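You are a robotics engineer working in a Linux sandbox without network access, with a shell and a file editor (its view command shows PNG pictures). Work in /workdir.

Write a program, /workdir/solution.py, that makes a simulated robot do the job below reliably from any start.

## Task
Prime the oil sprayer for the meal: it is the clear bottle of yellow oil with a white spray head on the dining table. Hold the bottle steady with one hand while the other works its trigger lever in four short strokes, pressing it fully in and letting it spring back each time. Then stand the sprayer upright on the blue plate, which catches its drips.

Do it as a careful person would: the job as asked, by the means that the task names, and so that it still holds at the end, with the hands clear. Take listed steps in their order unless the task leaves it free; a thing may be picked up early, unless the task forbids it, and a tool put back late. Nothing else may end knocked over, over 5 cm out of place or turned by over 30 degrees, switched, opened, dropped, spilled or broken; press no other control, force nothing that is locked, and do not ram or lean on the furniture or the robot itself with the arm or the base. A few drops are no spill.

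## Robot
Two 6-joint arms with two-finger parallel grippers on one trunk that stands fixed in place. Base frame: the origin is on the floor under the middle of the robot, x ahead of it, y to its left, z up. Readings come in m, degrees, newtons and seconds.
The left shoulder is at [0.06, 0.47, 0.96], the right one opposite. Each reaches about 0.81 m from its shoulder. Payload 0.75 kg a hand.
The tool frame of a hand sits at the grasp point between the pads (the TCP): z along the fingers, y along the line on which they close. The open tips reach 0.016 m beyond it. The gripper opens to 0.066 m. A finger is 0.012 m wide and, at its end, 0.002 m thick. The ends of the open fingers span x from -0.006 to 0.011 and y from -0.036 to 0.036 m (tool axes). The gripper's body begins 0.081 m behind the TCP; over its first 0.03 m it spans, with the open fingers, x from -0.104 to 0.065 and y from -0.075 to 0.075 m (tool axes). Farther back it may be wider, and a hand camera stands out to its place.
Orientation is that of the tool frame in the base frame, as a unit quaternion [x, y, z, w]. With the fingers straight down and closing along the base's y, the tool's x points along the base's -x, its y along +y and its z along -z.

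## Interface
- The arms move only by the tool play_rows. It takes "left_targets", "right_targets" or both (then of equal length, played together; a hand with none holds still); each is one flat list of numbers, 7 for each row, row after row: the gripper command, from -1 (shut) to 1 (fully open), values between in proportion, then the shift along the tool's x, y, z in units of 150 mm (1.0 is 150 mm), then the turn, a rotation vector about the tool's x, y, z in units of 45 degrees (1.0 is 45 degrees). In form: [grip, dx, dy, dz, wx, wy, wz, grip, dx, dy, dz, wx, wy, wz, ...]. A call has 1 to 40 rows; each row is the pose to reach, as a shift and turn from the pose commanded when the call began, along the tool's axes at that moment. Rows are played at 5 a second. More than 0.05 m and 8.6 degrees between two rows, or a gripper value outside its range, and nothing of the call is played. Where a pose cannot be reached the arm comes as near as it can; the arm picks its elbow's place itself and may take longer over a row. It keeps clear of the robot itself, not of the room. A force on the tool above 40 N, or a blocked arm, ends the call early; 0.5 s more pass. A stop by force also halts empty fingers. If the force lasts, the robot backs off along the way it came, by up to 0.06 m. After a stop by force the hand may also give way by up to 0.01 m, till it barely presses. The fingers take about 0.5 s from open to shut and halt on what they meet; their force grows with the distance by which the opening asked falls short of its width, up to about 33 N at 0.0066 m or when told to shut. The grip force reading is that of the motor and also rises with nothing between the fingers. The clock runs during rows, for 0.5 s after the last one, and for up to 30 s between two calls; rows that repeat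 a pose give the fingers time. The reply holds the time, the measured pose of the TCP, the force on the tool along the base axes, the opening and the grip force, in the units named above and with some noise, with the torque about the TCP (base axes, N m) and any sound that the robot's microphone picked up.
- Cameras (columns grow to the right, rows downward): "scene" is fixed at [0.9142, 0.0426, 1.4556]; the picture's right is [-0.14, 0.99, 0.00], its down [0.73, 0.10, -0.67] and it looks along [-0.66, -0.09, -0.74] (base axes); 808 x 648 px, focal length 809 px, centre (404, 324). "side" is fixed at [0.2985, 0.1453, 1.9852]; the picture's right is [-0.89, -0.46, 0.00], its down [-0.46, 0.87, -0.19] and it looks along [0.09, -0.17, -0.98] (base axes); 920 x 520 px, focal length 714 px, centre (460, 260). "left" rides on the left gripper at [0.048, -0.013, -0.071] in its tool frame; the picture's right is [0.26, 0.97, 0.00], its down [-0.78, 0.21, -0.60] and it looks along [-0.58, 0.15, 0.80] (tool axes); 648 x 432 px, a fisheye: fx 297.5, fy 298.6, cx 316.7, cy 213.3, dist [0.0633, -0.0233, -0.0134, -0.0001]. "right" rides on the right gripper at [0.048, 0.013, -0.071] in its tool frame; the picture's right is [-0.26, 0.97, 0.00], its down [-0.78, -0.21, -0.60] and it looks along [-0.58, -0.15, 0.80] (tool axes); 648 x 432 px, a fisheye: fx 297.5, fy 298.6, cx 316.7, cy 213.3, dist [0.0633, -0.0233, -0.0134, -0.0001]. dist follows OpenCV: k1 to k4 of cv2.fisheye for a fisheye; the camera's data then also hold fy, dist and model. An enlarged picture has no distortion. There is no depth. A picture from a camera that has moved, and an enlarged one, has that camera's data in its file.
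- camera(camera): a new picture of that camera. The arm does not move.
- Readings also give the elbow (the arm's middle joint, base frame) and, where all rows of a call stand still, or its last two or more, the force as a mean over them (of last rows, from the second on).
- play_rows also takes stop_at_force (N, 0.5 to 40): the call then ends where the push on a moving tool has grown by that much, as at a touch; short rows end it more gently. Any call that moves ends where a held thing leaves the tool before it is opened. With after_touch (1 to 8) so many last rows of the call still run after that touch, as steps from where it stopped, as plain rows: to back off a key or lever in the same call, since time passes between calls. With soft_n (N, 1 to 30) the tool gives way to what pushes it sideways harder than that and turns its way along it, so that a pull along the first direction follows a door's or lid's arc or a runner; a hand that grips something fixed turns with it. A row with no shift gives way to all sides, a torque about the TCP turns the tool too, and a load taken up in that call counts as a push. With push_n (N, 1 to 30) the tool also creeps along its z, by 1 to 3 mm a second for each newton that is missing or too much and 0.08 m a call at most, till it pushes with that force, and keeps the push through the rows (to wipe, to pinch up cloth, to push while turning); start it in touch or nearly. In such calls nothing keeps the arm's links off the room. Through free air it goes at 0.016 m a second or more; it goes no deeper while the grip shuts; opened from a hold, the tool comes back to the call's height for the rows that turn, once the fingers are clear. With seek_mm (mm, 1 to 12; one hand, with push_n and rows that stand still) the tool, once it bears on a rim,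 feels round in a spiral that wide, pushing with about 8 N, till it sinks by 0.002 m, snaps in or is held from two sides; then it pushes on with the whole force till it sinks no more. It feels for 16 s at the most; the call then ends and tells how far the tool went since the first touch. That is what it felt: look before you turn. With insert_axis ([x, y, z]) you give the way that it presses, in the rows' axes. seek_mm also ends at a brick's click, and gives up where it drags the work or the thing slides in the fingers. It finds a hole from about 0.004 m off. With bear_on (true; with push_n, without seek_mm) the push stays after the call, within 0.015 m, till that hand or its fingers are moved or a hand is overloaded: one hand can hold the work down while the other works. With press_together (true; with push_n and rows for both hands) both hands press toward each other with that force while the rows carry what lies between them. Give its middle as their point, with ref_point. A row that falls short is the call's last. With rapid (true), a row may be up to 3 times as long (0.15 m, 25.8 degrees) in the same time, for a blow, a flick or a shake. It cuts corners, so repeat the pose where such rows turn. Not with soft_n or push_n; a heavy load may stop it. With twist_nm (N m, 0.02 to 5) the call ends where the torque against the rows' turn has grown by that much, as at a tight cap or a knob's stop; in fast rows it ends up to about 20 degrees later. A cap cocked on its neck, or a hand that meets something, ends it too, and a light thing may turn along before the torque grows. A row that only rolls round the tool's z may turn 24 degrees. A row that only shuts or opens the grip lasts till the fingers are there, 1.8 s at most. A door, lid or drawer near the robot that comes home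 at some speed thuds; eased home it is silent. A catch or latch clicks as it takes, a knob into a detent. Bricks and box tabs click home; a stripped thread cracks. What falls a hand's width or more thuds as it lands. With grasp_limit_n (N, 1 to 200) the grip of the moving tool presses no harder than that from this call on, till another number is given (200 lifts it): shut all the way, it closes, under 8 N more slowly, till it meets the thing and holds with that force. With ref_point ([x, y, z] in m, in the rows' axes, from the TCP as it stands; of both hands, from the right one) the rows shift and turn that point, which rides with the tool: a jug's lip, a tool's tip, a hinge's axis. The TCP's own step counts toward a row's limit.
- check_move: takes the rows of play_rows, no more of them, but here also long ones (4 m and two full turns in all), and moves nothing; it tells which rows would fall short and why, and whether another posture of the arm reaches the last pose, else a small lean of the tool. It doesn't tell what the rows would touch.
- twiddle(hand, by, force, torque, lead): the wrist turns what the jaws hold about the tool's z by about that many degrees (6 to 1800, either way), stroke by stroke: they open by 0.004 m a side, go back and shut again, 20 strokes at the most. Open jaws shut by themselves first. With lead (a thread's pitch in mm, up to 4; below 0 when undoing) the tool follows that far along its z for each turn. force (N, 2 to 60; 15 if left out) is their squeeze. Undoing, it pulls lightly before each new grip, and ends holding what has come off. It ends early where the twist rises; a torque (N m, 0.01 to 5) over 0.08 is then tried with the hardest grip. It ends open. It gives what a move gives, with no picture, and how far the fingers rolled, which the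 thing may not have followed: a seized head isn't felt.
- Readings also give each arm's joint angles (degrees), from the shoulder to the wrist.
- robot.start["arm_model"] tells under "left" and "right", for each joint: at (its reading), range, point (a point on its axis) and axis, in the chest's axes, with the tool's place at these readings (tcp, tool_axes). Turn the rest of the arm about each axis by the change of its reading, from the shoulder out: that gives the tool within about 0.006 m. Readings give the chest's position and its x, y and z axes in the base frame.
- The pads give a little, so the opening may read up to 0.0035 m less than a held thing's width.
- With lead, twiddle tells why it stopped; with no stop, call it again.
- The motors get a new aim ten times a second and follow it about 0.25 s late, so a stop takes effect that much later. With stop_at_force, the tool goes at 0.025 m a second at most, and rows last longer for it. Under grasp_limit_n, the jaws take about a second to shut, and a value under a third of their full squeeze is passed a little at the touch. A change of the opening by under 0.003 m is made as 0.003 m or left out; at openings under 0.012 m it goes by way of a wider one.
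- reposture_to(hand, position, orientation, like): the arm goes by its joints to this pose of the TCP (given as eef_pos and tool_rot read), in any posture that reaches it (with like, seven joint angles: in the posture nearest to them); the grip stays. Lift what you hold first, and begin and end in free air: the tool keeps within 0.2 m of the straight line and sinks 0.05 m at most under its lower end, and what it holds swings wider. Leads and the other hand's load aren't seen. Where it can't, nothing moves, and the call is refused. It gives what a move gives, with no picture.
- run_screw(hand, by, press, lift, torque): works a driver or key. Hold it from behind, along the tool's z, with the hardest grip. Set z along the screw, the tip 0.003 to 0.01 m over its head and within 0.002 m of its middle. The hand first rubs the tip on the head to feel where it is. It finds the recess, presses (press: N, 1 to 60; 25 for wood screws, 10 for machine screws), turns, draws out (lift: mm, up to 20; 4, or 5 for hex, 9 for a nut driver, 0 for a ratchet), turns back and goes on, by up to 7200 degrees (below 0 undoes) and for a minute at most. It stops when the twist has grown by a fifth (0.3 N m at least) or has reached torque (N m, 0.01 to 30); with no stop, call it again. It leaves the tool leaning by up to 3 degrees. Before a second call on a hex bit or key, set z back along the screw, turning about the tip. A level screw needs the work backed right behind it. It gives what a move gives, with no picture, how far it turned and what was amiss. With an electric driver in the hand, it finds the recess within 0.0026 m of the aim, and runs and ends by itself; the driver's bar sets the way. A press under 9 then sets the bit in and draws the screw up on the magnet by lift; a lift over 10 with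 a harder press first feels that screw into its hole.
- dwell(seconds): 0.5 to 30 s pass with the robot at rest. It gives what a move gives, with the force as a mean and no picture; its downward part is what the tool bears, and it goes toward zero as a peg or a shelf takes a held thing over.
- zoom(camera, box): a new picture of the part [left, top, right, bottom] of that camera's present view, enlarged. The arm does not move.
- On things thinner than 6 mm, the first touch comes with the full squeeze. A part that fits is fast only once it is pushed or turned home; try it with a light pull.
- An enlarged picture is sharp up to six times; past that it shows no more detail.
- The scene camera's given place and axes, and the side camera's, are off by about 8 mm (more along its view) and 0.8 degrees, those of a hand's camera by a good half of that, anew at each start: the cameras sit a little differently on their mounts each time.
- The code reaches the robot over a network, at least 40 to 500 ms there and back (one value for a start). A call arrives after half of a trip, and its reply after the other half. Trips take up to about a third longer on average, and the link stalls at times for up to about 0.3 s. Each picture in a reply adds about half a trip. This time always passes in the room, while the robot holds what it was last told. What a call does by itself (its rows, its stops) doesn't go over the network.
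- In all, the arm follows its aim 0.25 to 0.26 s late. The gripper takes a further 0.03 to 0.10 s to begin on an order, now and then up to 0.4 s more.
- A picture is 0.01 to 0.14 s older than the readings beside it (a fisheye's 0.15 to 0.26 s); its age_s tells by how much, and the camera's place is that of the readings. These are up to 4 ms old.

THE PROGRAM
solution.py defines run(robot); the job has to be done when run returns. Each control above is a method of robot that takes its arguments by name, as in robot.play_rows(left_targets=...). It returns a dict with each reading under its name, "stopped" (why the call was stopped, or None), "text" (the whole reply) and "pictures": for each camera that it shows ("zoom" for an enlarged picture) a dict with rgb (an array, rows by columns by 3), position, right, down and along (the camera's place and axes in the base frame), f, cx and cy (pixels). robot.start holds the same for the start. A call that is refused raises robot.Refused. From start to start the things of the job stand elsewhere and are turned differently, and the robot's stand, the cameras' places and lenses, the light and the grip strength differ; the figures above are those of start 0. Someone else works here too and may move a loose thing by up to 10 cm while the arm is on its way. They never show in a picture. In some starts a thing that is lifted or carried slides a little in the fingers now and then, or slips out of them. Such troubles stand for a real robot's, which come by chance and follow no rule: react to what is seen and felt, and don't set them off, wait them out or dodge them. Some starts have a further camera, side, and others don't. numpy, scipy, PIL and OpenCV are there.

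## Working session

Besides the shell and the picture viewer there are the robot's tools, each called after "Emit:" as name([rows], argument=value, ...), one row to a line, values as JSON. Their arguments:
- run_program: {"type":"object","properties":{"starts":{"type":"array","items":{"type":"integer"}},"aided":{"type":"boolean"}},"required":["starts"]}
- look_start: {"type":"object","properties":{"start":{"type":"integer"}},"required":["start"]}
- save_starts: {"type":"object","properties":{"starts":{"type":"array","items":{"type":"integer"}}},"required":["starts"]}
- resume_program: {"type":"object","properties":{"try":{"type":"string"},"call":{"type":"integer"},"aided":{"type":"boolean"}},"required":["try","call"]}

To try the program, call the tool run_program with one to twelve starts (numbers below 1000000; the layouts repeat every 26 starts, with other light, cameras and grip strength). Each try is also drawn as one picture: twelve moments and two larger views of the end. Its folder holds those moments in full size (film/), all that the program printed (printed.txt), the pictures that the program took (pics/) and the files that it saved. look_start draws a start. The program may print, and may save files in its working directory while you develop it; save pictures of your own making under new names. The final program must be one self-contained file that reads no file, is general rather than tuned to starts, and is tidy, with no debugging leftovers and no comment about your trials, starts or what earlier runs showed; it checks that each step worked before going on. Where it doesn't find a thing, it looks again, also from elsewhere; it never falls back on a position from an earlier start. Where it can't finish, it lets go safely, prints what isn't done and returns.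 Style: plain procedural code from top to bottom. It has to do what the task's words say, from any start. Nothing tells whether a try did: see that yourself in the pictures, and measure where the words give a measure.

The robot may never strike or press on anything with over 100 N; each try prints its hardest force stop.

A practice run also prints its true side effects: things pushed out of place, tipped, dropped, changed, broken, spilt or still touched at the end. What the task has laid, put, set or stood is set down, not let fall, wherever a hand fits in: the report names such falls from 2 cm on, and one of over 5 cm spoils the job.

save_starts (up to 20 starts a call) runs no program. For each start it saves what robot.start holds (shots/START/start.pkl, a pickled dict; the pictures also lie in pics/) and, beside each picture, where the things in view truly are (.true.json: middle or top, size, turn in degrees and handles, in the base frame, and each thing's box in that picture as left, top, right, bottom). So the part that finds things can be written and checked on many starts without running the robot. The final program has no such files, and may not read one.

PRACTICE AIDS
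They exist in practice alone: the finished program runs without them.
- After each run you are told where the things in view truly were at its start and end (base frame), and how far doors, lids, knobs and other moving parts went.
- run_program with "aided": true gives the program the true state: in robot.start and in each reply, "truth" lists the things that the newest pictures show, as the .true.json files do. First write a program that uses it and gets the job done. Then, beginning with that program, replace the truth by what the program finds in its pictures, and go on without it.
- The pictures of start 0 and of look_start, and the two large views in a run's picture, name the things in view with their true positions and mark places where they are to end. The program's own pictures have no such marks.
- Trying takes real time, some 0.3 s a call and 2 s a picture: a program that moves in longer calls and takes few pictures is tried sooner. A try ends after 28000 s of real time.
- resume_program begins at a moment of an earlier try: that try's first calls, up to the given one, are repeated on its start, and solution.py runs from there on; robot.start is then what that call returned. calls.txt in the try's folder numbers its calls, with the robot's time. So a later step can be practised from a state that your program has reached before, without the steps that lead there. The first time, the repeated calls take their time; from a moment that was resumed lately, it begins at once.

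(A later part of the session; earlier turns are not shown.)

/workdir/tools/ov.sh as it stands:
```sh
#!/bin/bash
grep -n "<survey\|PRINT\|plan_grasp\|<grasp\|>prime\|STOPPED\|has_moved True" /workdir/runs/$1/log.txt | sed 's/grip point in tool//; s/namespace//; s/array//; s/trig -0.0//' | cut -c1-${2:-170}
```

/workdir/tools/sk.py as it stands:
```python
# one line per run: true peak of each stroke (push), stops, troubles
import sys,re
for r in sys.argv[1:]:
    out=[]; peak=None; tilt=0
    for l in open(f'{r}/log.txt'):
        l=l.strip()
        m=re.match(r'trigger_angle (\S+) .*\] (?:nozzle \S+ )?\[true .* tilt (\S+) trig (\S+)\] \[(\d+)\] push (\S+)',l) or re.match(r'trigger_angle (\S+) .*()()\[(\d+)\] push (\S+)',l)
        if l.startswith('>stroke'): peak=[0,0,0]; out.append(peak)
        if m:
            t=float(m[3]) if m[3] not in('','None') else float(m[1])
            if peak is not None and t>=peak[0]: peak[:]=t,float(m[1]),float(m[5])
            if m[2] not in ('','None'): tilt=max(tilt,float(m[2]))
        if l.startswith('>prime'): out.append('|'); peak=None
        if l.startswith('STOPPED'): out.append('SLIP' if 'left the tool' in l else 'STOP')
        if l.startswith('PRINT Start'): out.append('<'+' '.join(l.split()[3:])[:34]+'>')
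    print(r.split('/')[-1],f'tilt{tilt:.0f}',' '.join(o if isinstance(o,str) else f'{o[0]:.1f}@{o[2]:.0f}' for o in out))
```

Emit:
run_program(starts=[51,58,43,20,57,60,67,21,69,73,70,76], aided=true)

```text
start 51: the program ran to its end; ended at 184 s after 103 calls; force stops 0; side effects: none; picture: runs/041_start51/film.png
truly, at the start (base frame, m): oil sprayer middle [0.515, -0.05, 0.87], turned -32.0 degrees; oil sprayer trigger middle [0.483, -0.03, 0.943], turned to -0.0 degrees (shut 0.0, open 20.0); side plate middle [0.51, 0.12, 0.761], turned 90.0 degrees; mug middle [0.624, -0.317, 0.798], turned -110.0 degrees
truly, at the end (base frame, m): oil sprayer middle [0.505, 0.123, 0.875], turned -26.0 degrees; oil sprayer trigger middle [0.472, 0.141, 0.948], turned to -0.0 degrees (shut 0.0, open 20.0); side plate middle [0.51, 0.12, 0.761], turned 90.0 degrees
truly, parts that move: oil sprayer trigger turns from 0 (shut) to 20 (open) degrees: -0 at the start, -0 to 20 on the way, -0 at the end
The sprayer is primed and stands on the blue plate.

start 58: the program ran to its end; ended at 361 s after 231 calls; force stops 0; side effects: oil sprayer tipped; oil sprayer on the floor; oil sprayer was dropped, not set down; oil sprayer was not pressed home; picture: runs/041_start58/film.png
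truly, at the start (base frame, m): oil sprayer middle [0.559, -0.042, 0.87], turned -9.0 degrees; oil sprayer trigger middle [0.522, -0.037, 0.943], turned to -0.0 degrees (shut 0.0, open 20.0); side plate middle [0.51, 0.12, 0.761], turned 90.0 degrees; mug middle [0.624, -0.317, 0.798], turned -110.0 degrees
truly, at the end (base frame, m): oil sprayer middle [-0.609, 0.218, 0.028], turned -20.0 degrees; oil sprayer trigger middle [-0.664, 0.16, 0.009], turned to -0.0 degrees (shut 0.0, open 20.0); side plate middle [0.507, 0.121, 0.761], turned 93.0 degrees; mug middle [0.624, -0.317, 0.798], turned -110.0 degrees
truly, parts that move: oil sprayer trigger turns from 0 (shut) to 20 (open) degrees: -0 at the start, -0 to 20 on the way, -0 at the end
Not done: the sprayer is not seen standing on the blue plate.

start 43: the program ran to its end; ended at 494 s after 285 calls; force stops 5, the hardest at 40 N; side effects: none; picture: runs/041_start43/film.png
truly, at the start (base frame, m): oil sprayer middle [0.526, -0.168, 0.87], turned 101.0 degrees; oil sprayer trigger middle [0.533, -0.205, 0.943], turned to -0.0 degrees (shut 0.0, open 20.0); side plate middle [0.525, 0.064, 0.761], turned 0.0 degrees
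truly, at the end (base frame, m): oil sprayer middle [0.534, 0.061, 0.875], turned 1.0 degrees; oil sprayer trigger middle [0.496, 0.061, 0.948], turned to -0.0 degrees (shut 0.0, open 20.0); side plate middle [0.525, 0.064, 0.761], turned 0.0 degrees
truly, parts that move: oil sprayer trigger turns from 0 (shut) to 20 (open) degrees: -0 at the start, -0 to 20 on the way, -0 at the end
Starting again: the trigger does not go fully in
Starting again: the bottle has slid in the fingers
The sprayer is primed and stands on the blue plate.

start 20: the program ran to its end; ended at 307 s after 160 calls; force stops 0; side effects: none; picture: runs/041_start20/film.png
truly, at the start (base frame, m): oil sprayer middle [0.366, -0.145, 0.87], turned 93.0 degrees; oil sprayer trigger middle [0.367, -0.182, 0.943], turned to -0.0 degrees (shut 0.0, open 20.0); side plate middle [0.552, -0.028, 0.761], turned 45.0 degrees; mug middle [0.322, -0.418, 0.798], turned -155.0 degrees
truly, at the end (base frame, m): oil sprayer middle [0.553, -0.036, 0.875], turned 11.0 degrees; oil sprayer trigger middle [0.516, -0.043, 0.948], turned to -0.0 degrees (shut 0.0, open 20.0); side plate middle [0.552, -0.028, 0.761], turned 45.0 degrees; mug middle [0.322, -0.418, 0.798], turned -155.0 degrees
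truly, parts that move: oil sprayer trigger turns from 0 (shut) to 20 (open) degrees: -0 at the start, -0 to 20 on the way, -0 at the end
The sprayer is primed and stands on the blue plate.

start 57: the program ran to its end; ended at 266 s after 152 calls; force stops 0; side effects: none; picture: runs/041_start57/film.png
truly, at the start (base frame, m): oil sprayer middle [0.627, -0.172, 0.87], turned 152.0 degrees; oil sprayer trigger middle [0.66, -0.19, 0.943], turned to -0.0 degrees (shut 0.0, open 20.0); side plate middle [0.51, 0.12, 0.761], turned 90.0 degrees
truly, at the end (base frame, m): oil sprayer middle [0.509, 0.13, 0.875], turned -30.0 degrees; oil sprayer trigger middle [0.476, 0.149, 0.948], turned to -0.0 degrees (shut 0.0, open 20.0); side plate middle [0.51, 0.12, 0.761], turned 90.0 degrees
truly, parts that move: oil sprayer trigger turns from 0 (shut) to 20 (open) degrees: -0 at the start, -0 to 20 on the way, -0 at the end
Starting again: the bottle has slid in the fingers
The sprayer is primed and stands on the blue plate.

start 60: the program ran to its end; ended at 358 s after 183 calls; force stops 0; side effects: none; picture: runs/041_start60/film.png
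truly, at the start (base frame, m): oil sprayer middle [0.604, -0.129, 0.87], turned -47.0 degrees; oil sprayer trigger middle [0.579, -0.102, 0.943], turned to -0.0 degrees (shut 0.0, open 20.0); side plate middle [0.51, 0.12, 0.761], turned 90.0 degrees
truly, at the end (base frame, m): oil sprayer middle [0.506, 0.116, 0.875], turned 6.0 degrees; oil sprayer trigger middle [0.468, 0.113, 0.948], turned to -0.0 degrees (shut 0.0, open 20.0); side plate middle [0.51, 0.12, 0.761], turned 90.0 degrees
truly, parts that move: oil sprayer trigger turns from 0 (shut) to 20 (open) degrees: -0 at the start, -0 to 20 on the way, -0 at the end
The sprayer is primed and stands on the blue plate.

start 67: the program ran to its end; ended at 402 s after 216 calls; force stops 0; side effects: none; picture: runs/041_start67/film.png
truly, at the start (base frame, m): oil sprayer middle [0.543, -0.187, 0.87], turned 145.0 degrees; oil sprayer trigger middle [0.574, -0.209, 0.943], turned to -0.0 degrees (shut 0.0, open 20.0); side plate middle [0.56, 0.07, 0.761], turned 90.0 degrees; mug middle [0.674, -0.367, 0.798], turned -110.0 degrees
truly, at the end (base frame, m): oil sprayer middle [0.571, 0.077, 0.875], turned -35.0 degrees; oil sprayer trigger middle [0.54, 0.098, 0.948], turned to -0.0 degrees (shut 0.0, open 20.0); side plate middle [0.56, 0.07, 0.761], turned 90.0 degrees
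truly, parts that move: oil sprayer trigger turns from 0 (shut) to 20 (open) degrees: -0 at the start, -0 to 20 on the way, -0 at the end
Starting again: a move of the right hand was stopped: stopped in row 9 (right hand): the held thing left the tool; the commanded pose is now the measured one
Starting again: a move of the right hand was stopped: stopped in row 6 (right hand): the held thing left the tool; the commanded pose is now the measured one
The sprayer is primed and stands on the blue plate.

start 21: the program ran to its end; ended at 289 s after 162 calls; force stops 0; side effects: none; picture: runs/041_start21/film.png
truly, at the start (base frame, m): oil sprayer middle [0.675, -0.129, 0.87], turned -8.0 degrees; oil sprayer trigger middle [0.638, -0.125, 0.943], turned to -0.0 degrees (shut 0.0, open 20.0); side plate middle [0.508, -0.008, 0.761], turned 6.0 degrees
truly, at the end (base frame, m): oil sprayer middle [0.502, 0.002, 0.875], turned -6.0 degrees; oil sprayer trigger middle [0.465, 0.006, 0.948], turned to -0.0 degrees (shut 0.0, open 20.0); side plate middle [0.508, -0.008, 0.761], turned 6.0 degrees; mug middle [0.624, -0.417, 0.798], turned -110.0 degrees
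truly, parts that move: oil sprayer trigger turns from 0 (shut) to 20 (open) degrees: -0 at the start, -0 to 20 on the way, -0 at the end
The sprayer is primed and stands on the blue plate.

start 69: the program ran to its end; ended at 183 s after 106 calls; force stops 3, the hardest at 40 N; side effects: none; picture: runs/041_start69/film.png
truly, at the start (base frame, m): oil sprayer middle [0.526, -0.168, 0.87], turned 101.0 degrees; oil sprayer trigger middle [0.533, -0.205, 0.943], turned to -0.0 degrees (shut 0.0, open 20.0); side plate middle [0.525, 0.064, 0.761], turned 0.0 degrees; mug middle [0.674, -0.367, 0.798], turned -110.0 degrees
truly, at the end (base frame, m): oil sprayer middle [0.529, 0.046, 0.875], turned 172.0 degrees; oil sprayer trigger middle [0.566, 0.04, 0.948], turned to -0.0 degrees (shut 0.0, open 20.0); side plate middle [0.525, 0.064, 0.761], turned 0.0 degrees
truly, parts that move: oil sprayer trigger turns from 0 (shut) to 20 (open) degrees: -0 at the start, -0 to 20 on the way, -0 at the end
The sprayer is primed and stands on the blue plate.

start 73: the program ran to its end; ended at 254 s after 150 calls; force stops 0; side effects: none; picture: runs/041_start73/film.png
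truly, at the start (base frame, m): oil sprayer middle [0.675, -0.129, 0.87], turned -8.0 degrees; oil sprayer trigger middle [0.638, -0.125, 0.943], turned to -0.0 degrees (shut 0.0, open 20.0); side plate middle [0.508, -0.008, 0.761], turned 6.0 degrees
truly, at the end (base frame, m): oil sprayer middle [0.506, -0.002, 0.875], turned -9.0 degrees; oil sprayer trigger middle [0.469, 0.003, 0.948], turned to -0.0 degrees (shut 0.0, open 20.0); side plate middle [0.508, -0.008, 0.761], turned 6.0 degrees
truly, parts that move: oil sprayer trigger turns from 0 (shut) to 20 (open) degrees: -0 at the start, -0 to 20 on the way, -0 at the end
The sprayer is primed and stands on the blue plate.

start 70: the program ran to its end; ended at 585 s after 385 calls; force stops 0; side effects: oil sprayer tipped; oil sprayer on the floor; oil sprayer was dropped, not set down; oil sprayer was let fall 81 cm into its place; picture: runs/041_start70/film.png
truly, at the start (base frame, m): oil sprayer middle [0.468, -0.111, 0.87], turned -94.0 degrees; oil sprayer trigger middle [0.471, -0.074, 0.943], turned to -0.0 degrees (shut 0.0, open 20.0); side plate middle [0.48, 0.164, 0.761], turned -179.0 degrees; mug middle [0.624, -0.317, 0.798], turned -110.0 degrees
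truly, at the end (base frame, m): oil sprayer middle [0.262, -0.399, 0.028], turned 178.0 degrees; oil sprayer trigger middle [0.292, -0.473, 0.009], turned to -0.0 degrees (shut 0.0, open 20.0); side plate middle [0.481, 0.164, 0.761], turned -180.0 degrees; mug middle [0.624, -0.317, 0.798], turned -110.0 degrees
truly, parts that move: oil sprayer trigger turns from 0 (shut) to 20 (open) degrees: -0 at the start, -0 to 20 on the way, -0 at the end
Starting again: the trigger does not point to the side of the holding hand
Starting again: the sprayer is not where it was
Starting again: the sprayer is not where it was
Starting again: the sprayer is not where it was
Starting again: the right arm finds no way: it found no way there; nothing moved
Not done: the sprayer is not seen standing on the blue plate.

start 76: the program ran to its end; ended at 197 s after 105 calls; force stops 0; side effects: none; picture: runs/041_start76/film.png
truly, at the start (base frame, m): oil sprayer middle [0.519, -0.131, 0.87], turned -95.0 degrees; oil sprayer trigger middle [0.523, -0.094, 0.943], turned to -0.0 degrees (shut 0.0, open 20.0); side plate middle [0.51, 0.07, 0.761], turned 90.0 degrees
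truly, at the end (base frame, m): oil sprayer middle [0.515, 0.062, 0.875], turned -34.0 degrees; oil sprayer trigger middle [0.484, 0.084, 0.948], turned to -0.0 degrees (shut 0.0, open 20.0); side plate middle [0.51, 0.07, 0.761], turned 90.0 degrees
truly, parts that move: oil sprayer trigger turns from 0 (shut) to 20 (open) degrees: -0 at the start, -0 to 20 on the way, -0 at the end
The sprayer is primed and stands on the blue plate.
```

```bash
cd /workdir; python tools/sk.py runs/041_* | cut -c1-250; n=$(grep -n '>withdraw' runs/041_start58/log.txt | tail -2 | head -1 | cut -d: -f1); grep 'plan_grasp' runs/041_start58/log.txt; tail -n +$n runs/041_start58/log.txt | cut -c1-220 | head -75
```

```text
041_start20 tilt5 | 20.0@16 20.0@16 20.0@16 20.0@16
041_start21 tilt3 | 20.0@10 20.0@10 20.0@10 20.0@10
041_start43 tilt11 | 18.8@17 STOP 20.0@21 STOP 20.0@23 <the trigger does not go fully in> STOP STOP <the bottle has slid in the fingers> | 20.0@18 20.0@26 0.3@18 STOP 20.0@18
041_start51 tilt8 | 20.0@8 20.0@8 20.0@8 20.0@8
041_start57 tilt5 | 20.0@20 20.0@20 20.0@20 20.0@20 <the bottle has slid in the fingers>
041_start58 tilt3 | 19.9@10 20.0@12 20.0@12 20.0@12
041_start60 tilt12 | 20.0@8 20.0@10 20.0@8 20.0@8
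041_start67 tilt5 SLIP <a move of the right hand was stopp> SLIP <a move of the right hand was stopp> | 20.0@14 20.0@14 20.0@14 20.0@14
041_start69 tilt7 | 20.0@12 20.0@10 20.0@10 20.0@10 STOP STOP STOP
041_start70 tilt6 <the trigger does not point to the > | 20.0@16 20.0@14 20.0@14 20.0@14 <the sprayer is not where it was> <the sprayer is not where it was> <the sprayer is not where it was> <the right arm finds no way: it fou>
041_start73 tilt2 | 20.0@18 20.0@16 20.0@16 20.0@16
041_start76 tilt7 | 20.0@16 20.0@14 20.0@14 20.0@14
plan_grasp namespace(hand='right', grasp=(35), foot=array([ 0.489, -0.037,  0.75 ]), direction=(75), final=False, cost=(5.70407845049366))
plan_grasp namespace(hand='left', grasp=(-65), foot=array([ 0.489, -0.037,  0.75 ]), direction=(-95.0), final=True, cost=(3.1243243307529083))
  >withdraw #116 right
    drive r [ 0.389 -0.028  0.964] F[ 6  1 -2] o0.0 err [-1.7  0.3  1.3] [ 0.2 -0.   0.4] t208.9 [true (0.490,-0.047,0.780) nz 173 tilt 3 trig -0.0]
    drive r [ 0.396 -0.118  0.962] F[ 7  4 -4] o0.0 err [ 0.8  0.1 -0.9] [-0.3 -0.2  0.1] t212.4 [true (0.490,-0.046,0.779) nz 173 tilt 3 trig -0.0]
    travel r [ 0.395 -0.118  1.173] F[ 0 -1 -8] o0.0 err [-0.4 -0.   1.3] q[24.2, 6.0, 0.0, 102.8, -77.4, -71.0, 36.0] t213.7
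    set_grip r [ 0.394 -0.118  1.175] F[ 4  0 -8] o0.0659 [true (0.490,-0.046,0.779) nz 173 tilt 3 trig -0.0]
>carry #120 [0.512 0.138 0.75 ] -95
  burden 2.199 eased -1.0 shoulder 57.1 -> 57.4
  drive l [ 0.504 -0.053  0.915] F[-16  10  -3] o0.056 err [ 1.  -0.3  5.3] [-0.2 -0.5 -0.1] t217.7 [true (0.492,-0.056,0.786) nz 173 tilt 1 trig -0.0]
  burden 2.224 eased 0.0 shoulder 57.2 -> 57.4
  drive l [ 0.504 -0.053  0.913] F[-16  10  -3] o0.056 err [ 0.8 -0.7  3.2] [-0.1  0.3  0.2] t219.6 [true (0.491,-0.056,0.784) nz 173 tilt 2 trig -0.0]
  burden 2.224 eased 0.0 shoulder 57.4 -> 57.4
  fit [51] foot [ 0.5056 -0.0513  0.7977] lean [-0.9  1.4] nz 173.5 q [0.6, 0.36, 1.07]
  hold grip point in tool [ 4.4 -0.5 -3.8] axis [-54.6   0.7 -17.3] nozzle -91.4 z0.791 [true (0.492,-0.056,0.784) nz 173 tilt 1 trig -0.0]
  burden 2.224 eased -8.0 shoulder 57.4 -> 57.7
  drive l [ 0.511 -0.006  0.917] F[-8  5 -3] o0.056 err [1.2 1.4 0.1] [-0.1 -0.5  0.2] t223.5 [true (0.501,-0.008,0.787) nz 166 tilt 2 trig -0.0]
  burden 2.164 eased 0.0 shoulder 57.5 -> 57.7
  fit [52] foot [ 0.5133 -0.0048  0.8017] lean [-0.9  2.1] nz 166.5 q [0.58, 0.3, 1.01]
  hold grip point in tool [ 4.5 -0.4 -3.8] axis [-54.6   0.7 -17.2] nozzle -91.3 z0.795 [true (0.501,-0.008,0.787) nz 166 tilt 2 trig -0.0]
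  burden 2.164 eased -12.5 shoulder 57.5 -> 57.6
  drive l [0.517 0.039 0.916] F[-2  0 -4] o0.056 err [ 1.1  0.6 -0.7] [-0.  0.  0.] t227.0 [true (0.508,0.037,0.785) nz 161 tilt 3 trig -0.0]
  fit [53] foot [0.5186 0.039  0.801 ] lean [-0.2  2.1] nz 161.7 q [0.49, 0.36, 1.0]
  hold grip point in tool [ 4.3 -0.4 -3.5] axis [-54.7   0.7 -17.2] nozzle -91.3 z0.794 [true (0.508,0.037,0.785) nz 161 tilt 3 trig -0.0]
  drive l [0.52  0.084 0.91 ] F[ 0  1 -6] o0.056 err [-2.5  0.8 -6.4] [ 0.2  0.8 -0.2] t231.3 [true (0.507,0.082,0.782) nz 173 tilt 3 trig -0.0]
  drive l [0.523 0.083 0.914] F[12 -3 -9] o0.056 err [ 1.1 -0.3 -2.3] [-0.   0.2  0.1] t233.2 [true (0.510,0.081,0.786) nz 173 tilt 2 trig -0.0]
  fit [54] foot [0.5241 0.0842 0.7992] lean [-0.3  2.1] nz 174.1 q [0.64, 0.33, 1.02]
  hold grip point in tool [ 4.6 -0.4 -3.9] axis [-54.6   0.8 -17.2] nozzle -91.3 z0.793 [true (0.510,0.081,0.786) nz 173 tilt 2 trig -0.0]
  drive l [0.529 0.129 0.91 ] F[-7  3 -6] o0.056 err [ 0.2  0.4 -0. ] [0.1 0.2 0.4] t236.2 [true (0.516,0.126,0.782) nz 173 tilt 2 trig -0.0]
  fit [55] foot [0.5287 0.1292 0.7947] lean [0.4 2.2] nz 174.3 q [0.62, 0.3, 1.01]
  hold grip point in tool [ 4.5  0.1 -3.9] axis [-54.5   1.5 -17.5] nozzle -91.5 z0.788 [true (0.516,0.126,0.782) nz 173 tilt 2 trig -0.0]
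>survey #132
  travel r [ 0.3   -0.283  1.188] F[ 2  1 -7] o0.0659 err [-1.7 -1.8  6.5] q[39.9, -18.8, 0.0, 86.6, -2.9, 92.9, 9.9] t241.1
  search_sprayer [56] None
  search_sprayer [57] None
  travel r [ 0.351 -0.298  1.184] F[-12  -6 -14] o0.0659 err [ 0.2 -0.   3.4] q[29.1, -3.1, 0.0, 69.5, 2.7, 107.9, -29.6] t243.5
  search_sprayer [58] None
  search_sprayer [59] foot [0.5552 0.1741 0.7721] lean [ -2.1 -10.3] nz -0.1 q [0.76, 0.63, 1.62]
  search_plate None 0.99 true [0.51, 0.12, 0.761]
  travel r [ 0.449 -0.348  1.186] F[-18  -4 -17] o0.0659 err [-0.6 -0.3  2.7] q[13.2, 12.8, 0.0, 48.8, 9.5, 112.8, -62.5] t247.0
  search_sprayer [60] None
  search_sprayer [61] foot [0.5399 0.1443 0.7968] lean [ 1.5 -4.3] nz 0.1 q [0.5, 0.76, 1.56]
  search_plate None 0.99 true [0.51, 0.12, 0.761]
  search_plate None 0.99 true [0.51, 0.12, 0.761]
<survey None
search_plate [0.548 0.174 0.75 ] 0.99 true [0.51, 0.12, 0.761]
>carry #142 [0.548 0.174 0.75 ] -90
  fit [63] foot [0.5303 0.1296 0.797 ] lean [0.1 2.1] nz 174.2 q [0.61, 0.37, 1.05]
  hold grip point in tool [ 4.5  0.2 -3.7] axis [-54.6   1.7 -17.4] nozzle -91.6 z0.790 [true (0.517,0.126,0.785) nz 173 tilt 2 trig -0.0]
  drive l [0.546 0.147 0.913] F[ 5  0 -5] o0.056 err [-0.3  0.1  2.7] [-0.1 -0.2 -0.5] t253.0 [true (0.533,0.143,0.785) nz 175 tilt 1 trig -0.0]
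  fit [64] foot [0.5482 0.147  0.7974] lean [-0.8  2.2] nz 176.4 q [0.64, 0.38, 1.04]
  hold grip point in tool [ 4.5  0.2 -3.7] axis [-54.5   1.8 -17.5] nozzle -91.6 z0.791 [true (0.533,0.143,0.785) nz 175 tilt 1 trig -0.0]
  drive l [0.565 0.166 0.909] F[13 -2 -6] o0.056 err [ 0.9  1.4 -1.3] [ 0.1 -0.2  0.4] t256.0 [true (0.552,0.161,0.781) nz 178 tilt 1 trig -0.0]
  fit [65] foot [0.5674 0.1671 0.7933] lean [-1.   1.8] nz 179.3 q [0.6, 0.34, 1.05]
  hold grip point in tool [ 4.6  0.4 -3.8] axis [-54.6   1.8 -17.4] nozzle -91.6 z0.787 [true (0.552,0.161,0.781) nz 178 tilt 1 trig -0.0]
>survey #147
  travel r [ 0.298 -0.284  1.187] F[10  6 12] o0.0659 err [-2.9 -2.7  5.8] q[40.0, -18.7, 0.0, 86.6, -2.9, 93.4, 9.6] t258.7
  search_sprayer [66] None
  search_sprayer [67] None
  travel r [ 0.35  -0.298  1.184] F[-12  -6 -14] o0.0659 err [-0.1 -0.5  3.2] q[29.1, -3.4, 0.0, 69.9, 2.6, 107.5, -29.8] t261.7
  search_sprayer [68] None
  search_sprayer [69] foot [0.5974 0.2127 0.7655] lean [-2.8 -9.2] nz -0.1 q [0.81, 0.66, 1.61]
  search_plate [0.534 0.128 0.75 ] 0.99 true [0.51, 0.12, 0.761]
<survey foot [0.585 0.188 0.75 ] nz 140 plate [0.534 0.128 0.75 ] obst 10 [true (0.552,0.161,0.781) nz 178 tilt 2 trig -0.0]
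search_plate None 0.99 true [0.51, 0.12, 0.761]
>carry #154 [0.548 0.174 0.75 ] -85
  drive l [0.562 0.166 0.911] F[-5  2 -7] o0.056 err [-1.8  0.4 -5.7] [ 0.1  0.6 -0.1] t267.0 [true (0.550,0.162,0.784) nz 179 tilt 2 trig -0.0]
  drive l [0.566 0.166 0.916] F[ 1  1 -7] o0.056 err [ 1.9 -0.4 -0.6] [-0.1  0.2  0.2] t268.9 [true (0.553,0.161,0.789) nz 179 tilt 1 trig -0.0]
  fit [71] foot [0.5677 0.1664 0.801 ] lean [-0.6  2.1] nz -179.8 q [0.58, 0.37, 1.05]
  hold grip point in tool [ 4.6  0.4 -3.8] axis [-54.6   1.8 -17.4] nozzle -91.6 z0.794 [true (0.553,0.161,0.789) nz 179 tilt 1 trig -0.0]
  drive l [0.54  0.138 0.915] F[ 2  1 -8] o0.0562 err [ 0.7  1.9 -1.6] [ 0.2  0.3 -0.1] t272.2 [true (0.525,0.133,0.786) nz -180 tilt 1 trig -0.0]
  fit [72] foot [0.5432 0.1372 0.7983] lean [-1.9  3.2] nz -178.1 q [0.7, 0.36, 1.18]
  hold grip point in tool [ 6.6 -0.2 -4.1] axis [-54.1   0.4 -18.8] nozzle -91.2 z0.792 [true (0.525,0.133,0.786) nz -180 tilt 1 trig -0.0]
  drive l [0.514 0.105 0.914] F[ 4  0 -7] o0.0562 err [ 0.2 -0.1  1.9] [-0.3 -0.3  0.2] t275.4 [true (0.499,0.100,0.785) nz -178 tilt 2 trig -0.0]
  fit [73] foot [0.516  0.1055 0.7966] lean [-1.1  2.5] nz -175.9 q [0.68, 0.36, 1.2]
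  hold grip point in tool [ 6.5 -0.2 -4. ] axis [-54.1   0.4 -19. ] nozzle -91.2 z0.790 [true (0.499,0.100,0.785) nz -178 tilt 2 trig -0.0]
>survey #161
```

View /workdir/runs/041_start58/film.png

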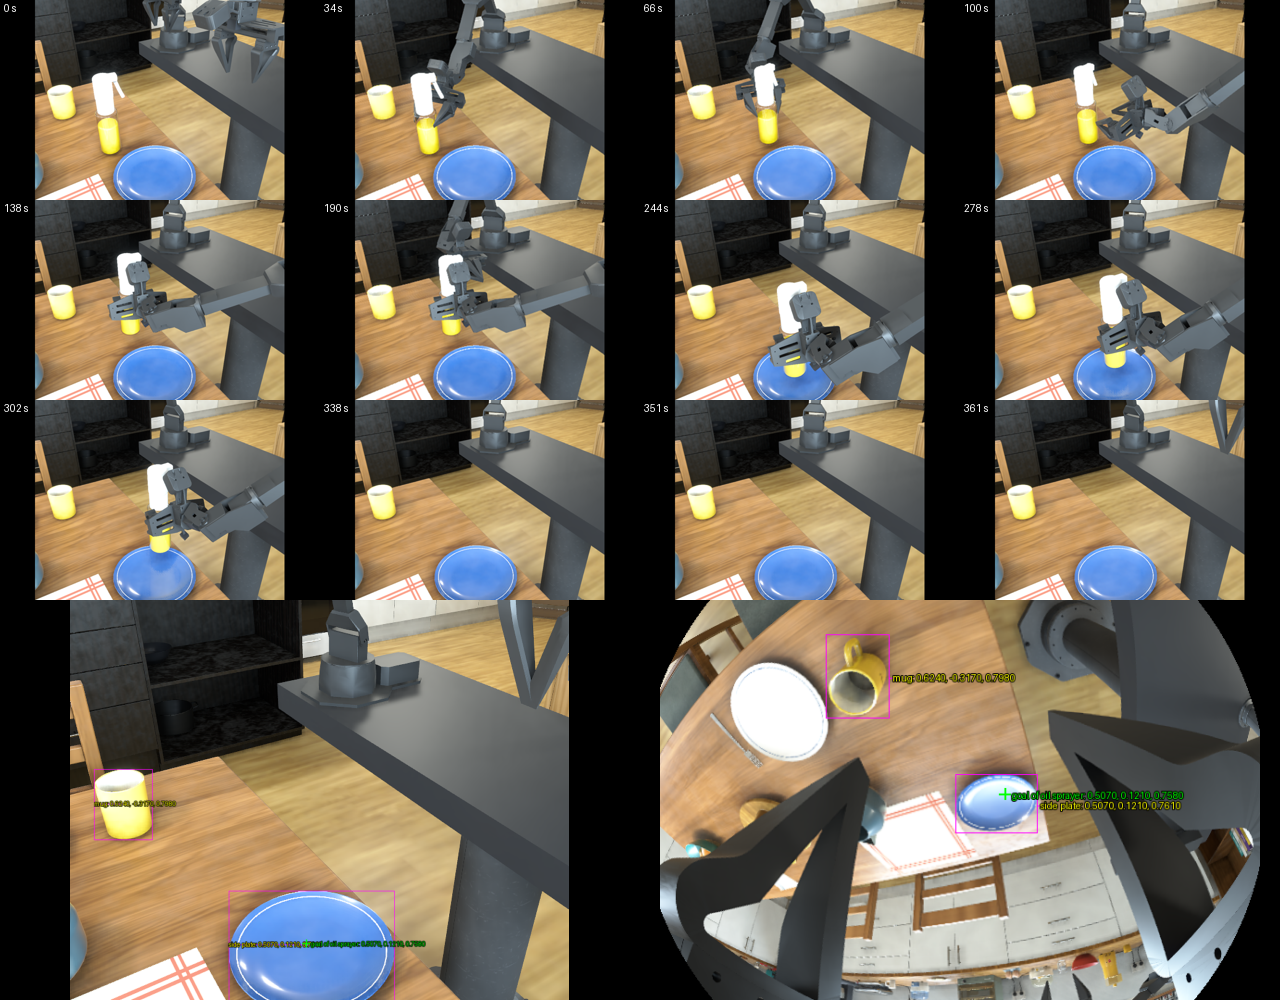

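```bash
cd /workdir; n=$(grep -n '>survey #161' runs/041_start58/log.txt | cut -d: -f1); tail -n +$n runs/041_start58/log.txt | grep -v 'fit \[\|travel' | cut -c1-200 | head -48; echo; grep -n 'search_plate' runs/041_start58/log.txt | head -8
```

```text
>survey #161
  search_sprayer [74] None
  search_sprayer [75] None
  search_sprayer [76] None
  search_sprayer [77] foot [0.5435 0.1589 0.7899] lean [-10.  -23.8] nz -2.3 q [0.86, 0.52, 1.77]
  search_plate None 0.99 true [0.51, 0.12, 0.761]
  search_sprayer [78] None
  search_sprayer [79] foot [0.5316 0.1522 0.7772] lean [ -1.8 -13.4] nz -0.2 q [0.77, 0.69, 1.7]
  search_plate None 0.99 true [0.51, 0.12, 0.761]
  search_plate None 0.99 true [0.51, 0.12, 0.761]
<survey None
search_plate [0.51  0.136 0.75 ] 0.99 true [0.51, 0.12, 0.761]
>carry #171 [0.51  0.136 0.75 ] -85
  hold grip point in tool [ 6.5 -0.2 -4.1] axis [-54.    0.4 -19. ] nozzle -91.2 z0.792 [true (0.500,0.100,0.786) nz -177 tilt 2 trig -0.0]
  drive l [0.496 0.084 0.91 ] F[-5  3 -8] o0.0562 err [-0.1 -0.6 -1.6] [ 0.2  0.3 -0.1] t289.6 [true (0.480,0.080,0.781) nz -178 tilt 2 trig -0.0]
  hold grip point in tool [ 6.6 -0.2 -4.1] axis [-54.1   0.5 -18.9] nozzle -91.2 z0.786 [true (0.480,0.080,0.781) nz -178 tilt 2 trig -0.0]
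  drive l [0.476 0.066 0.913] F[-5  2 -7] o0.0562 err [-0.8 -0.3  1.5] [-0.3 -0.1 -0. ] t292.4 [true (0.459,0.063,0.785) nz -178 tilt 2 trig -0.0]
  hold grip point in tool [ 6.8 -0.1 -4.2] axis [-54.2   0.5 -18.6] nozzle -91.2 z0.789 [true (0.459,0.063,0.785) nz -178 tilt 2 trig -0.0]
>survey #176
  search_sprayer [84] None
  search_sprayer [85] None
  search_sprayer [86] None
  search_sprayer [87] foot [0.4935 0.1124 0.7574] lean [3.3 0. ] nz -0.0 q [0.85, 0.44, 1.78]
  search_plate None 0.99 true [0.51, 0.12, 0.761]
  search_sprayer [88] None
  search_sprayer [89] foot [0.4826 0.0792 0.799 ] lean [ 0.4 -4.8] nz 0.1 q [0.5, 0.78, 1.78]
  search_plate None 0.99 true [0.51, 0.12, 0.761]
  search_plate None 0.99 true [0.51, 0.12, 0.761]
<survey None
search_plate [0.512 0.138 0.75 ] 0.99 true [0.51, 0.12, 0.761]
>straighten #186
  hold grip point in tool [ 6.8 -0.1 -4. ] axis [-54.3   0.5 -18.4] nozzle -91.2 z0.791 [true (0.461,0.062,0.788) nz -178 tilt 1 trig -0.0]
>set_down #187
  drive l [0.476 0.067 0.908] F[ 5 -3 -6] o0.0562 err [-0.6  0.6  2.8] [ 0.2 -0.1  0.2] t307.7 [true (0.460,0.063,0.780) nz -178 tilt 1 trig -0.0]
  drive l [0.477 0.066 0.9  ] F[ 6 -3 -4] o0.0562 err [ 0.2 -0.4  4.5] [-0.3 -0.8 -0.1] t310.0 [true (0.460,0.062,0.772) nz -178 tilt 1 trig -0.0]
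  drive l [0.479 0.065 0.898] F[ 7 -2  0] o0.0562 err [ 2.  -1.6 12.8] [-1.2 -0.6  0.1] t312.5 [true (0.462,0.061,0.771) nz -178 tilt 0 trig -0.0]
  drive l [0.477 0.064 0.887] F[-7  5  2] o0.0562 err [-0.2 -2.  11.5] [-0.7 -0.3  0.1] t315.6 [true (0.459,0.061,0.759) nz -178 tilt 2 trig -0.0]
  drive l [0.48  0.061 0.886] F[ 6 -2  6] o0.0562 err [ 2.7 -5.  21.1] [-1.6 -0.9 -0. ] t318.5 [true (0.462,0.057,0.759) nz -178 tilt 1 trig -0.0]
>release #192
  set_grip l [0.48  0.062 0.887] F[-3  2  0] o0.0659 [true (0.469,0.075,0.764) nz 179 tilt 6 trig -0.0]
  drive l [0.487 0.062 0.888] F[ 9 -3 -1] o0.0659 err [2.1 0.4 0.8] [-0.  -0.4  0.2] t323.8 [true (0.472,0.076,0.763) nz 178 tilt 7 trig -0.0]
  drive l [0.49  0.063 0.889] F[ 6 -1 -1] o0.0659 err [0.3 0.3 0.3] [ 0.2 -0.1  0. ] t326.5 [true (0.474,0.076,0.763) nz 177 tilt 7 trig -0.0]
>withdraw #199 left
  drive l [0.478 0.152 0.885] F[-7  2 -3] o0.0659 err [-1.9 -0.3 -3.3] [-0.   0.4 -0.3] t330.6 [true (0.465,0.142,0.752) nz -170 tilt 32 trig -0.0]
>survey #201
  search_sprayer [95] None
  search_sprayer [96] None
  search_sprayer [97] None

7:  search_plate [0.514 0.138 0.75 ] 0.99 true [0.51, 0.12, 0.761]
46:  search_plate [0.514 0.138 0.75 ] 0.99 true [0.51, 0.12, 0.761]
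48:search_plate [0.514 0.138 0.75 ] 0.99 true [0.51, 0.12, 0.761]
71:  search_plate [0.514 0.138 0.75 ] 0.99 true [0.51, 0.12, 0.761]
114:  search_plate None 0.99 true [0.51, 0.12, 0.761]
118:  search_plate None 0.99 true [0.51, 0.12, 0.761]
119:  search_plate None 0.99 true [0.51, 0.12, 0.761]
123:  search_plate None 0.99 true [0.51, 0.12, 0.761]
```

```bash
cd /workdir; tools/ov.sh 041_start70 | cut -c1-220 | head -60
```

```text
8:<survey foot [ 0.457 -0.117  0.75 ] nz 96 plate [0.468 0.164 0.75 ] obst 46 [true (0.468,-0.115,0.750) nz 86 tilt 0 ]
9:plan_grasp (hand='right', grasp=(75), foot=([ 0.46178314, -0.00088284,  0.75      ]), direction=(60), final=False, cost=(4.363127808709804))
32:<grasp  [-0.9 -0.1 -0.2] axis [-55.3   0.3 -14.8] nozzle 29.9 shift [-0.003  0.01  -0.001] [true (0.467,-0.115,0.750) nz 86 tilt 0 ]
52:<survey foot [ 0.46  -0.002  0.75 ] nz 96 plate [0.47  0.162 0.75 ] obst 47 [true (0.472,-0.001,0.785) nz 71 tilt 1 ]
77:<survey foot [ 0.46  -0.001  0.75 ] nz 92 plate [0.468 0.164 0.75 ] obst 31 [true (0.471,0.002,0.750) nz 71 tilt 0 ]
78:plan_grasp (hand='left', grasp=(0), foot=([ 0.46178314, -0.00088284,  0.75      ]), direction=(-90.0), final=True, cost=(1.7178740435896742))
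101:<grasp  [ 0.7 -0.2 -0.2] axis [-55.5  -0.4 -14.3] nozzle 72.7 shift [0.011 0.003 0.003] [true (0.470,0.003,0.750) nz 72 tilt 0 ]
103:PRINT Starting again: the trigger does not point to the side of the holding hand
129:<survey foot [ 0.462 -0.003  0.75 ] nz 72 plate [0.468 0.164 0.75 ] obst 119 [true (0.473,-0.001,0.750) nz 71 tilt 0 ]
130:plan_grasp (hand='left', grasp=(-20), foot=([ 0.443, -0.036,  0.75 ]), direction=(-95.0), final=True, cost=(1.611797959385874))
149:<grasp  [ 2.3 -1.1 -1.8] axis [-55.6   0.7 -14. ] nozzle 92.1 shift [0.011 0.002 0.002] [true (0.473,-0.001,0.750) nz 71 tilt 0 ]
182:<survey None
184:>prime #112
267:<survey None
287:<survey foot [0.587 0.239 0.75 ] nz 76 plate [0.498 0.142 0.75 ] obst 9 [true (0.547,0.238,0.792) nz 10 tilt 4 ]
315:<survey None
342:<survey None
378:<survey foot [ 0.629 -0.312  0.75 ] nz 4 plate [0.508 0.13  0.75 ] obst 0 [true (0.258,-0.399,-0.015) nz -2 tilt 90 ]
379:plan_grasp (hand='right', grasp=(0), foot=([ 0.47485681, -0.03163703,  0.75      ]), direction=(0), final=False, cost=(2.8199833993381676))
385:PRINT Starting again: the sprayer is not where it was
405:<survey None
423:<survey foot [ 0.629 -0.309  0.75 ] nz 12 plate [0.508 0.128 0.75 ] obst 0 [true (0.258,-0.399,-0.015) nz -2 tilt 90 ]
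424:plan_grasp (hand='right', grasp=(35), foot=([ 0.47459697, -0.03358353,  0.75      ]), direction=(35), final=False, cost=(2.8159903420698833))
430:PRINT Starting again: the sprayer is not where it was
451:<survey foot [ 0.63  -0.311  0.75 ] nz 16 plate [0.506 0.13  0.75 ] obst 0 [true (0.258,-0.399,-0.015) nz -2 tilt 90 ]
452:plan_grasp (hand='right', grasp=(60), foot=([ 0.47411735, -0.03189038,  0.75      ]), direction=(60), final=False, cost=(2.8196572294369613))
460:PRINT Starting again: the sprayer is not where it was
480:<survey None
498:<survey foot [ 0.627 -0.308  0.75 ] nz 12 plate [0.508 0.13  0.75 ] obst 0 [true (0.258,-0.399,-0.015) nz -2 tilt 90 ]
499:plan_grasp (hand='right', grasp=(20), foot=([ 0.47485681, -0.03163703,  0.75      ]), direction=(20), final=False, cost=(2.859841680731906))
503:PRINT Starting again: the right arm finds no way: it found no way there; nothing moved
521:<survey None
539:<survey None
540:PRINT Not done: the sprayer is not seen standing on the blue plate.
```

View /workdir/runs/041_start70/film.png

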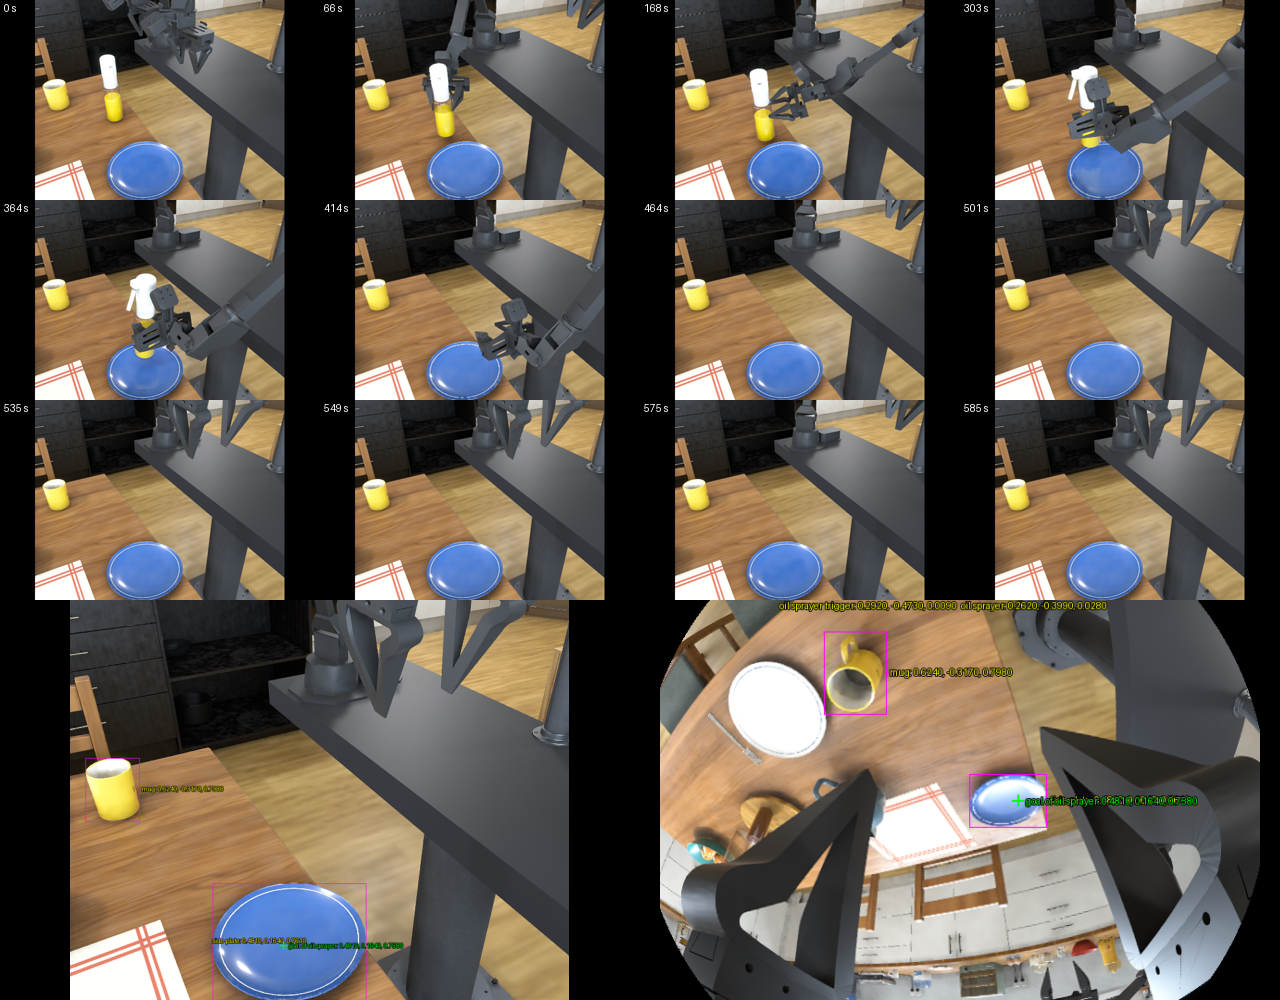

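```bash
cd /workdir; sed -n '240,378p' runs/041_start70/log.txt | grep 'search_plate\|>carry\|survey\|>release\|>withdraw\|set_grip\|search_sprayer.*foot' | cut -c1-200; grep -n '^def ' src/10_vision.py; sed -n '/^def search_plate/,/^def search_room/p' src/10_vision.py
```

```text
>survey #170
  search_sprayer [78] foot [0.5236 0.1646 0.7937] lean [-5.3 -0.8] nz -0.0 q [0.64, 0.79, 1.6]
  search_plate None 0.99 true [0.48, 0.164, 0.761]
  search_sprayer [80] foot [0.5207 0.1589 0.7898] lean [-3.6 -1.6] nz -0.0 q [0.65, 0.72, 1.51]
  search_plate None 0.99 true [0.48, 0.164, 0.761]
  search_plate None 0.99 true [0.48, 0.164, 0.761]
<survey None
search_plate [0.53 0.23 0.75] 0.99 true [0.48, 0.164, 0.761]
>carry #180 [0.53 0.23 0.75] -85
>survey #186
  search_sprayer [88] foot [0.5986 0.2622 0.7714] lean [-10.5 -14. ] nz -1.4 q [0.89, 0.65, 1.73]
  search_plate [0.498 0.142 0.75 ] 0.99 true [0.48, 0.164, 0.761]
<survey foot [0.587 0.239 0.75 ] nz 76 plate [0.498 0.142 0.75 ] obst 9 [true (0.547,0.238,0.792) nz 10 tilt 4 trig -0.0]
search_plate None 0.99 true [0.48, 0.164, 0.761]
>carry #193 [0.53 0.23 0.75] -85
>survey #201
  search_sprayer [97] foot [0.5098 0.1816 0.7595] lean [ -8.7 -13. ] nz -1.0 q [0.83, 0.68, 1.91]
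  search_plate None 0.99 true [0.48, 0.164, 0.761]
  search_sprayer [99] foot [0.4984 0.1824 0.7568] lean [ -4.7 -14.7] nz -0.6 q [0.85, 0.71, 1.88]
  search_plate None 0.99 true [0.48, 0.164, 0.761]
  search_plate None 0.99 true [0.48, 0.164, 0.761]
<survey None
search_plate [0.472 0.162 0.75 ] 0.99 true [0.48, 0.164, 0.761]
>carry #211 [0.472 0.162 0.75 ] -85
>survey #216
  search_sprayer [105] foot [0.4347 0.0848 0.7815] lean [ -7.3 -10.2] nz -0.7 q [0.9, 0.76, 1.6]
  search_plate None 0.99 true [0.48, 0.164, 0.761]
  search_sprayer [107] foot [0.4288 0.0678 0.7801] lean [-0.8  5. ] nz 0.0 q [0.87, 0.56, 1.76]
  search_plate None 0.99 true [0.48, 0.164, 0.761]
  search_plate None 0.99 true [0.48, 0.164, 0.761]
  search_sprayer [109] foot [0.426  0.0558 0.794 ] lean [-1.2  0.1] nz 0.0 q [0.7, 0.75, 1.65]
  search_plate None 0.99 true [0.48, 0.164, 0.761]
  search_plate None 0.99 true [0.48, 0.164, 0.761]
  search_plate None 0.99 true [0.48, 0.164, 0.761]
<survey None
search_plate [0.47  0.162 0.75 ] 0.99 true [0.48, 0.164, 0.761]
>release #233
  set_grip l [0.397 0.06  0.867] F[-4  3  2] o0.066 [true (0.221,-0.397,-0.014) nz -3 tilt 92 trig -0.0]
>withdraw #236 left
>survey #238
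  search_sprayer [120] foot [ 0.6226 -0.315   0.7651] lean [-16.2  -7.6] nz -1.2 q [0.55, 0.6, 1.34]
  search_plate [0.508 0.13  0.75 ] 0.99 true [0.481, 0.164, 0.761]
<survey foot [ 0.629 -0.312  0.75 ] nz 4 plate [0.508 0.13  0.75 ] obst 0 [true (0.258,-0.399,-0.015) nz -2 tilt 90 trig -0.0]
3:def unit(v):
7:def turn(axis, degrees):
11:def spin(vector):
15:def wrap(degrees):
19:def heading(degrees):
23:def azimuth(v):
27:def grid(*axes):
31:def span(half, step):
36:def cylinder(radius, low, high, rounding):
45:def sprayer_part(name, pressed=0.0):
63:def colour_gains(rgb):
73:def make_view(picture, gains):
97:def project(view, points):
109:def read(image, pixels):
117:def in_sight(view, points, border=3):
129:def edge_profiles(view, points, outward, reach, cue):
144:def match_scores(view, points, outward, cue, moved, blur):
155:def snap(view, outlines, place, values, mean, spread, widths):
201:def finger_edges(opening, eye):
214:def calibrate_mount(view, tcp, tool, opening):
232:def mounted(view, mount, tcp, tool, opening):
241:def outline(cloud, eye, count):
256:def part_outline(name, eye, pressed=0.0):
269:def placed_outline(view, pose, name):
274:def upright(foot, nozzle=0.0):
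278:def refine_sprayer(view, pose, names, spread, widths):
311:def silhouettes(view, feet, axes, radius, low, high):
328:def oriented_edges(view):
338:def pose_scores(view, feet, axes, blur, lower):
363:def merit(pose):
367:def fit_sprayer(view, pose, reach, lean, lower="oil"):
391:def nozzle_scores(view, pose):
412:def nozzle_guess(angle, weight):
417:def pointed(pose, angle):
422:def support(view, pose, name):
429:def fit_trigger(view, pose):
443:def convincing(pose):
448:def share(view, image, spots, sideways, heights, nearer=0.0):
457:def search_sprayer(view, level, lean):
480:def search_plate(view):
496:def search_obstacles(view, foot, plate):
504:def search_room(views, foot, plate):
def search_plate(view):
    """The middle of the blue plate, at the table's height, or None. A hand's camera has to see more of it."""
    def ring(spots, radii):
        points = spots[:, None] + [r * heading(a) + PLATE_RIM * UP for r in radii for a in range(0, 360, 15)]
        seen = in_sight(view, points)
        return (read(view["blue"], project(view, points)) * seen).sum(1) \
            / np.maximum(seen.sum(1), 0.6 * seen.shape[1])

    spots = TABLE_SPOTS[::7]
    middle = spots[(ring(spots, [0.04, 0.08]) - ring(spots, [0.125])).argmax()]
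    spots = middle + grid(span(0.036, 0.002), span(0.036, 0.002), [0])
    scores = ring(spots, PLATE_RADIUS - np.array([0.004, 0.018, 0.028])) \
        - ring(spots, PLATE_RADIUS + np.array([0.004, 0.01, 0.02]))
    return spots[scores.argmax()] if scores.max() > (0.6 if view["screens"] else 0.45) else None


def search_obstacles(view, foot, plate):
    """Spots where a mug, a jug or the like, as wide as OBSTACLE_RADIUS, seems to stand."""
    spots = TABLE_SPOTS[(np.linalg.norm(TABLE_SPOTS - foot, axis=1) > 0.095)
                        & (np.linalg.norm(TABLE_SPOTS - plate, axis=1) > PLATE_RADIUS + 0.015)][::2]
    glaze = np.maximum(view["deep yellow"], view["teal"])
    return spots[share(view, glaze, spots, [-0.022, 0, 0.022], [0.02, 0.045, 0.07], 0.033) > 0.8]


def search_room(views, foot, plate):
```

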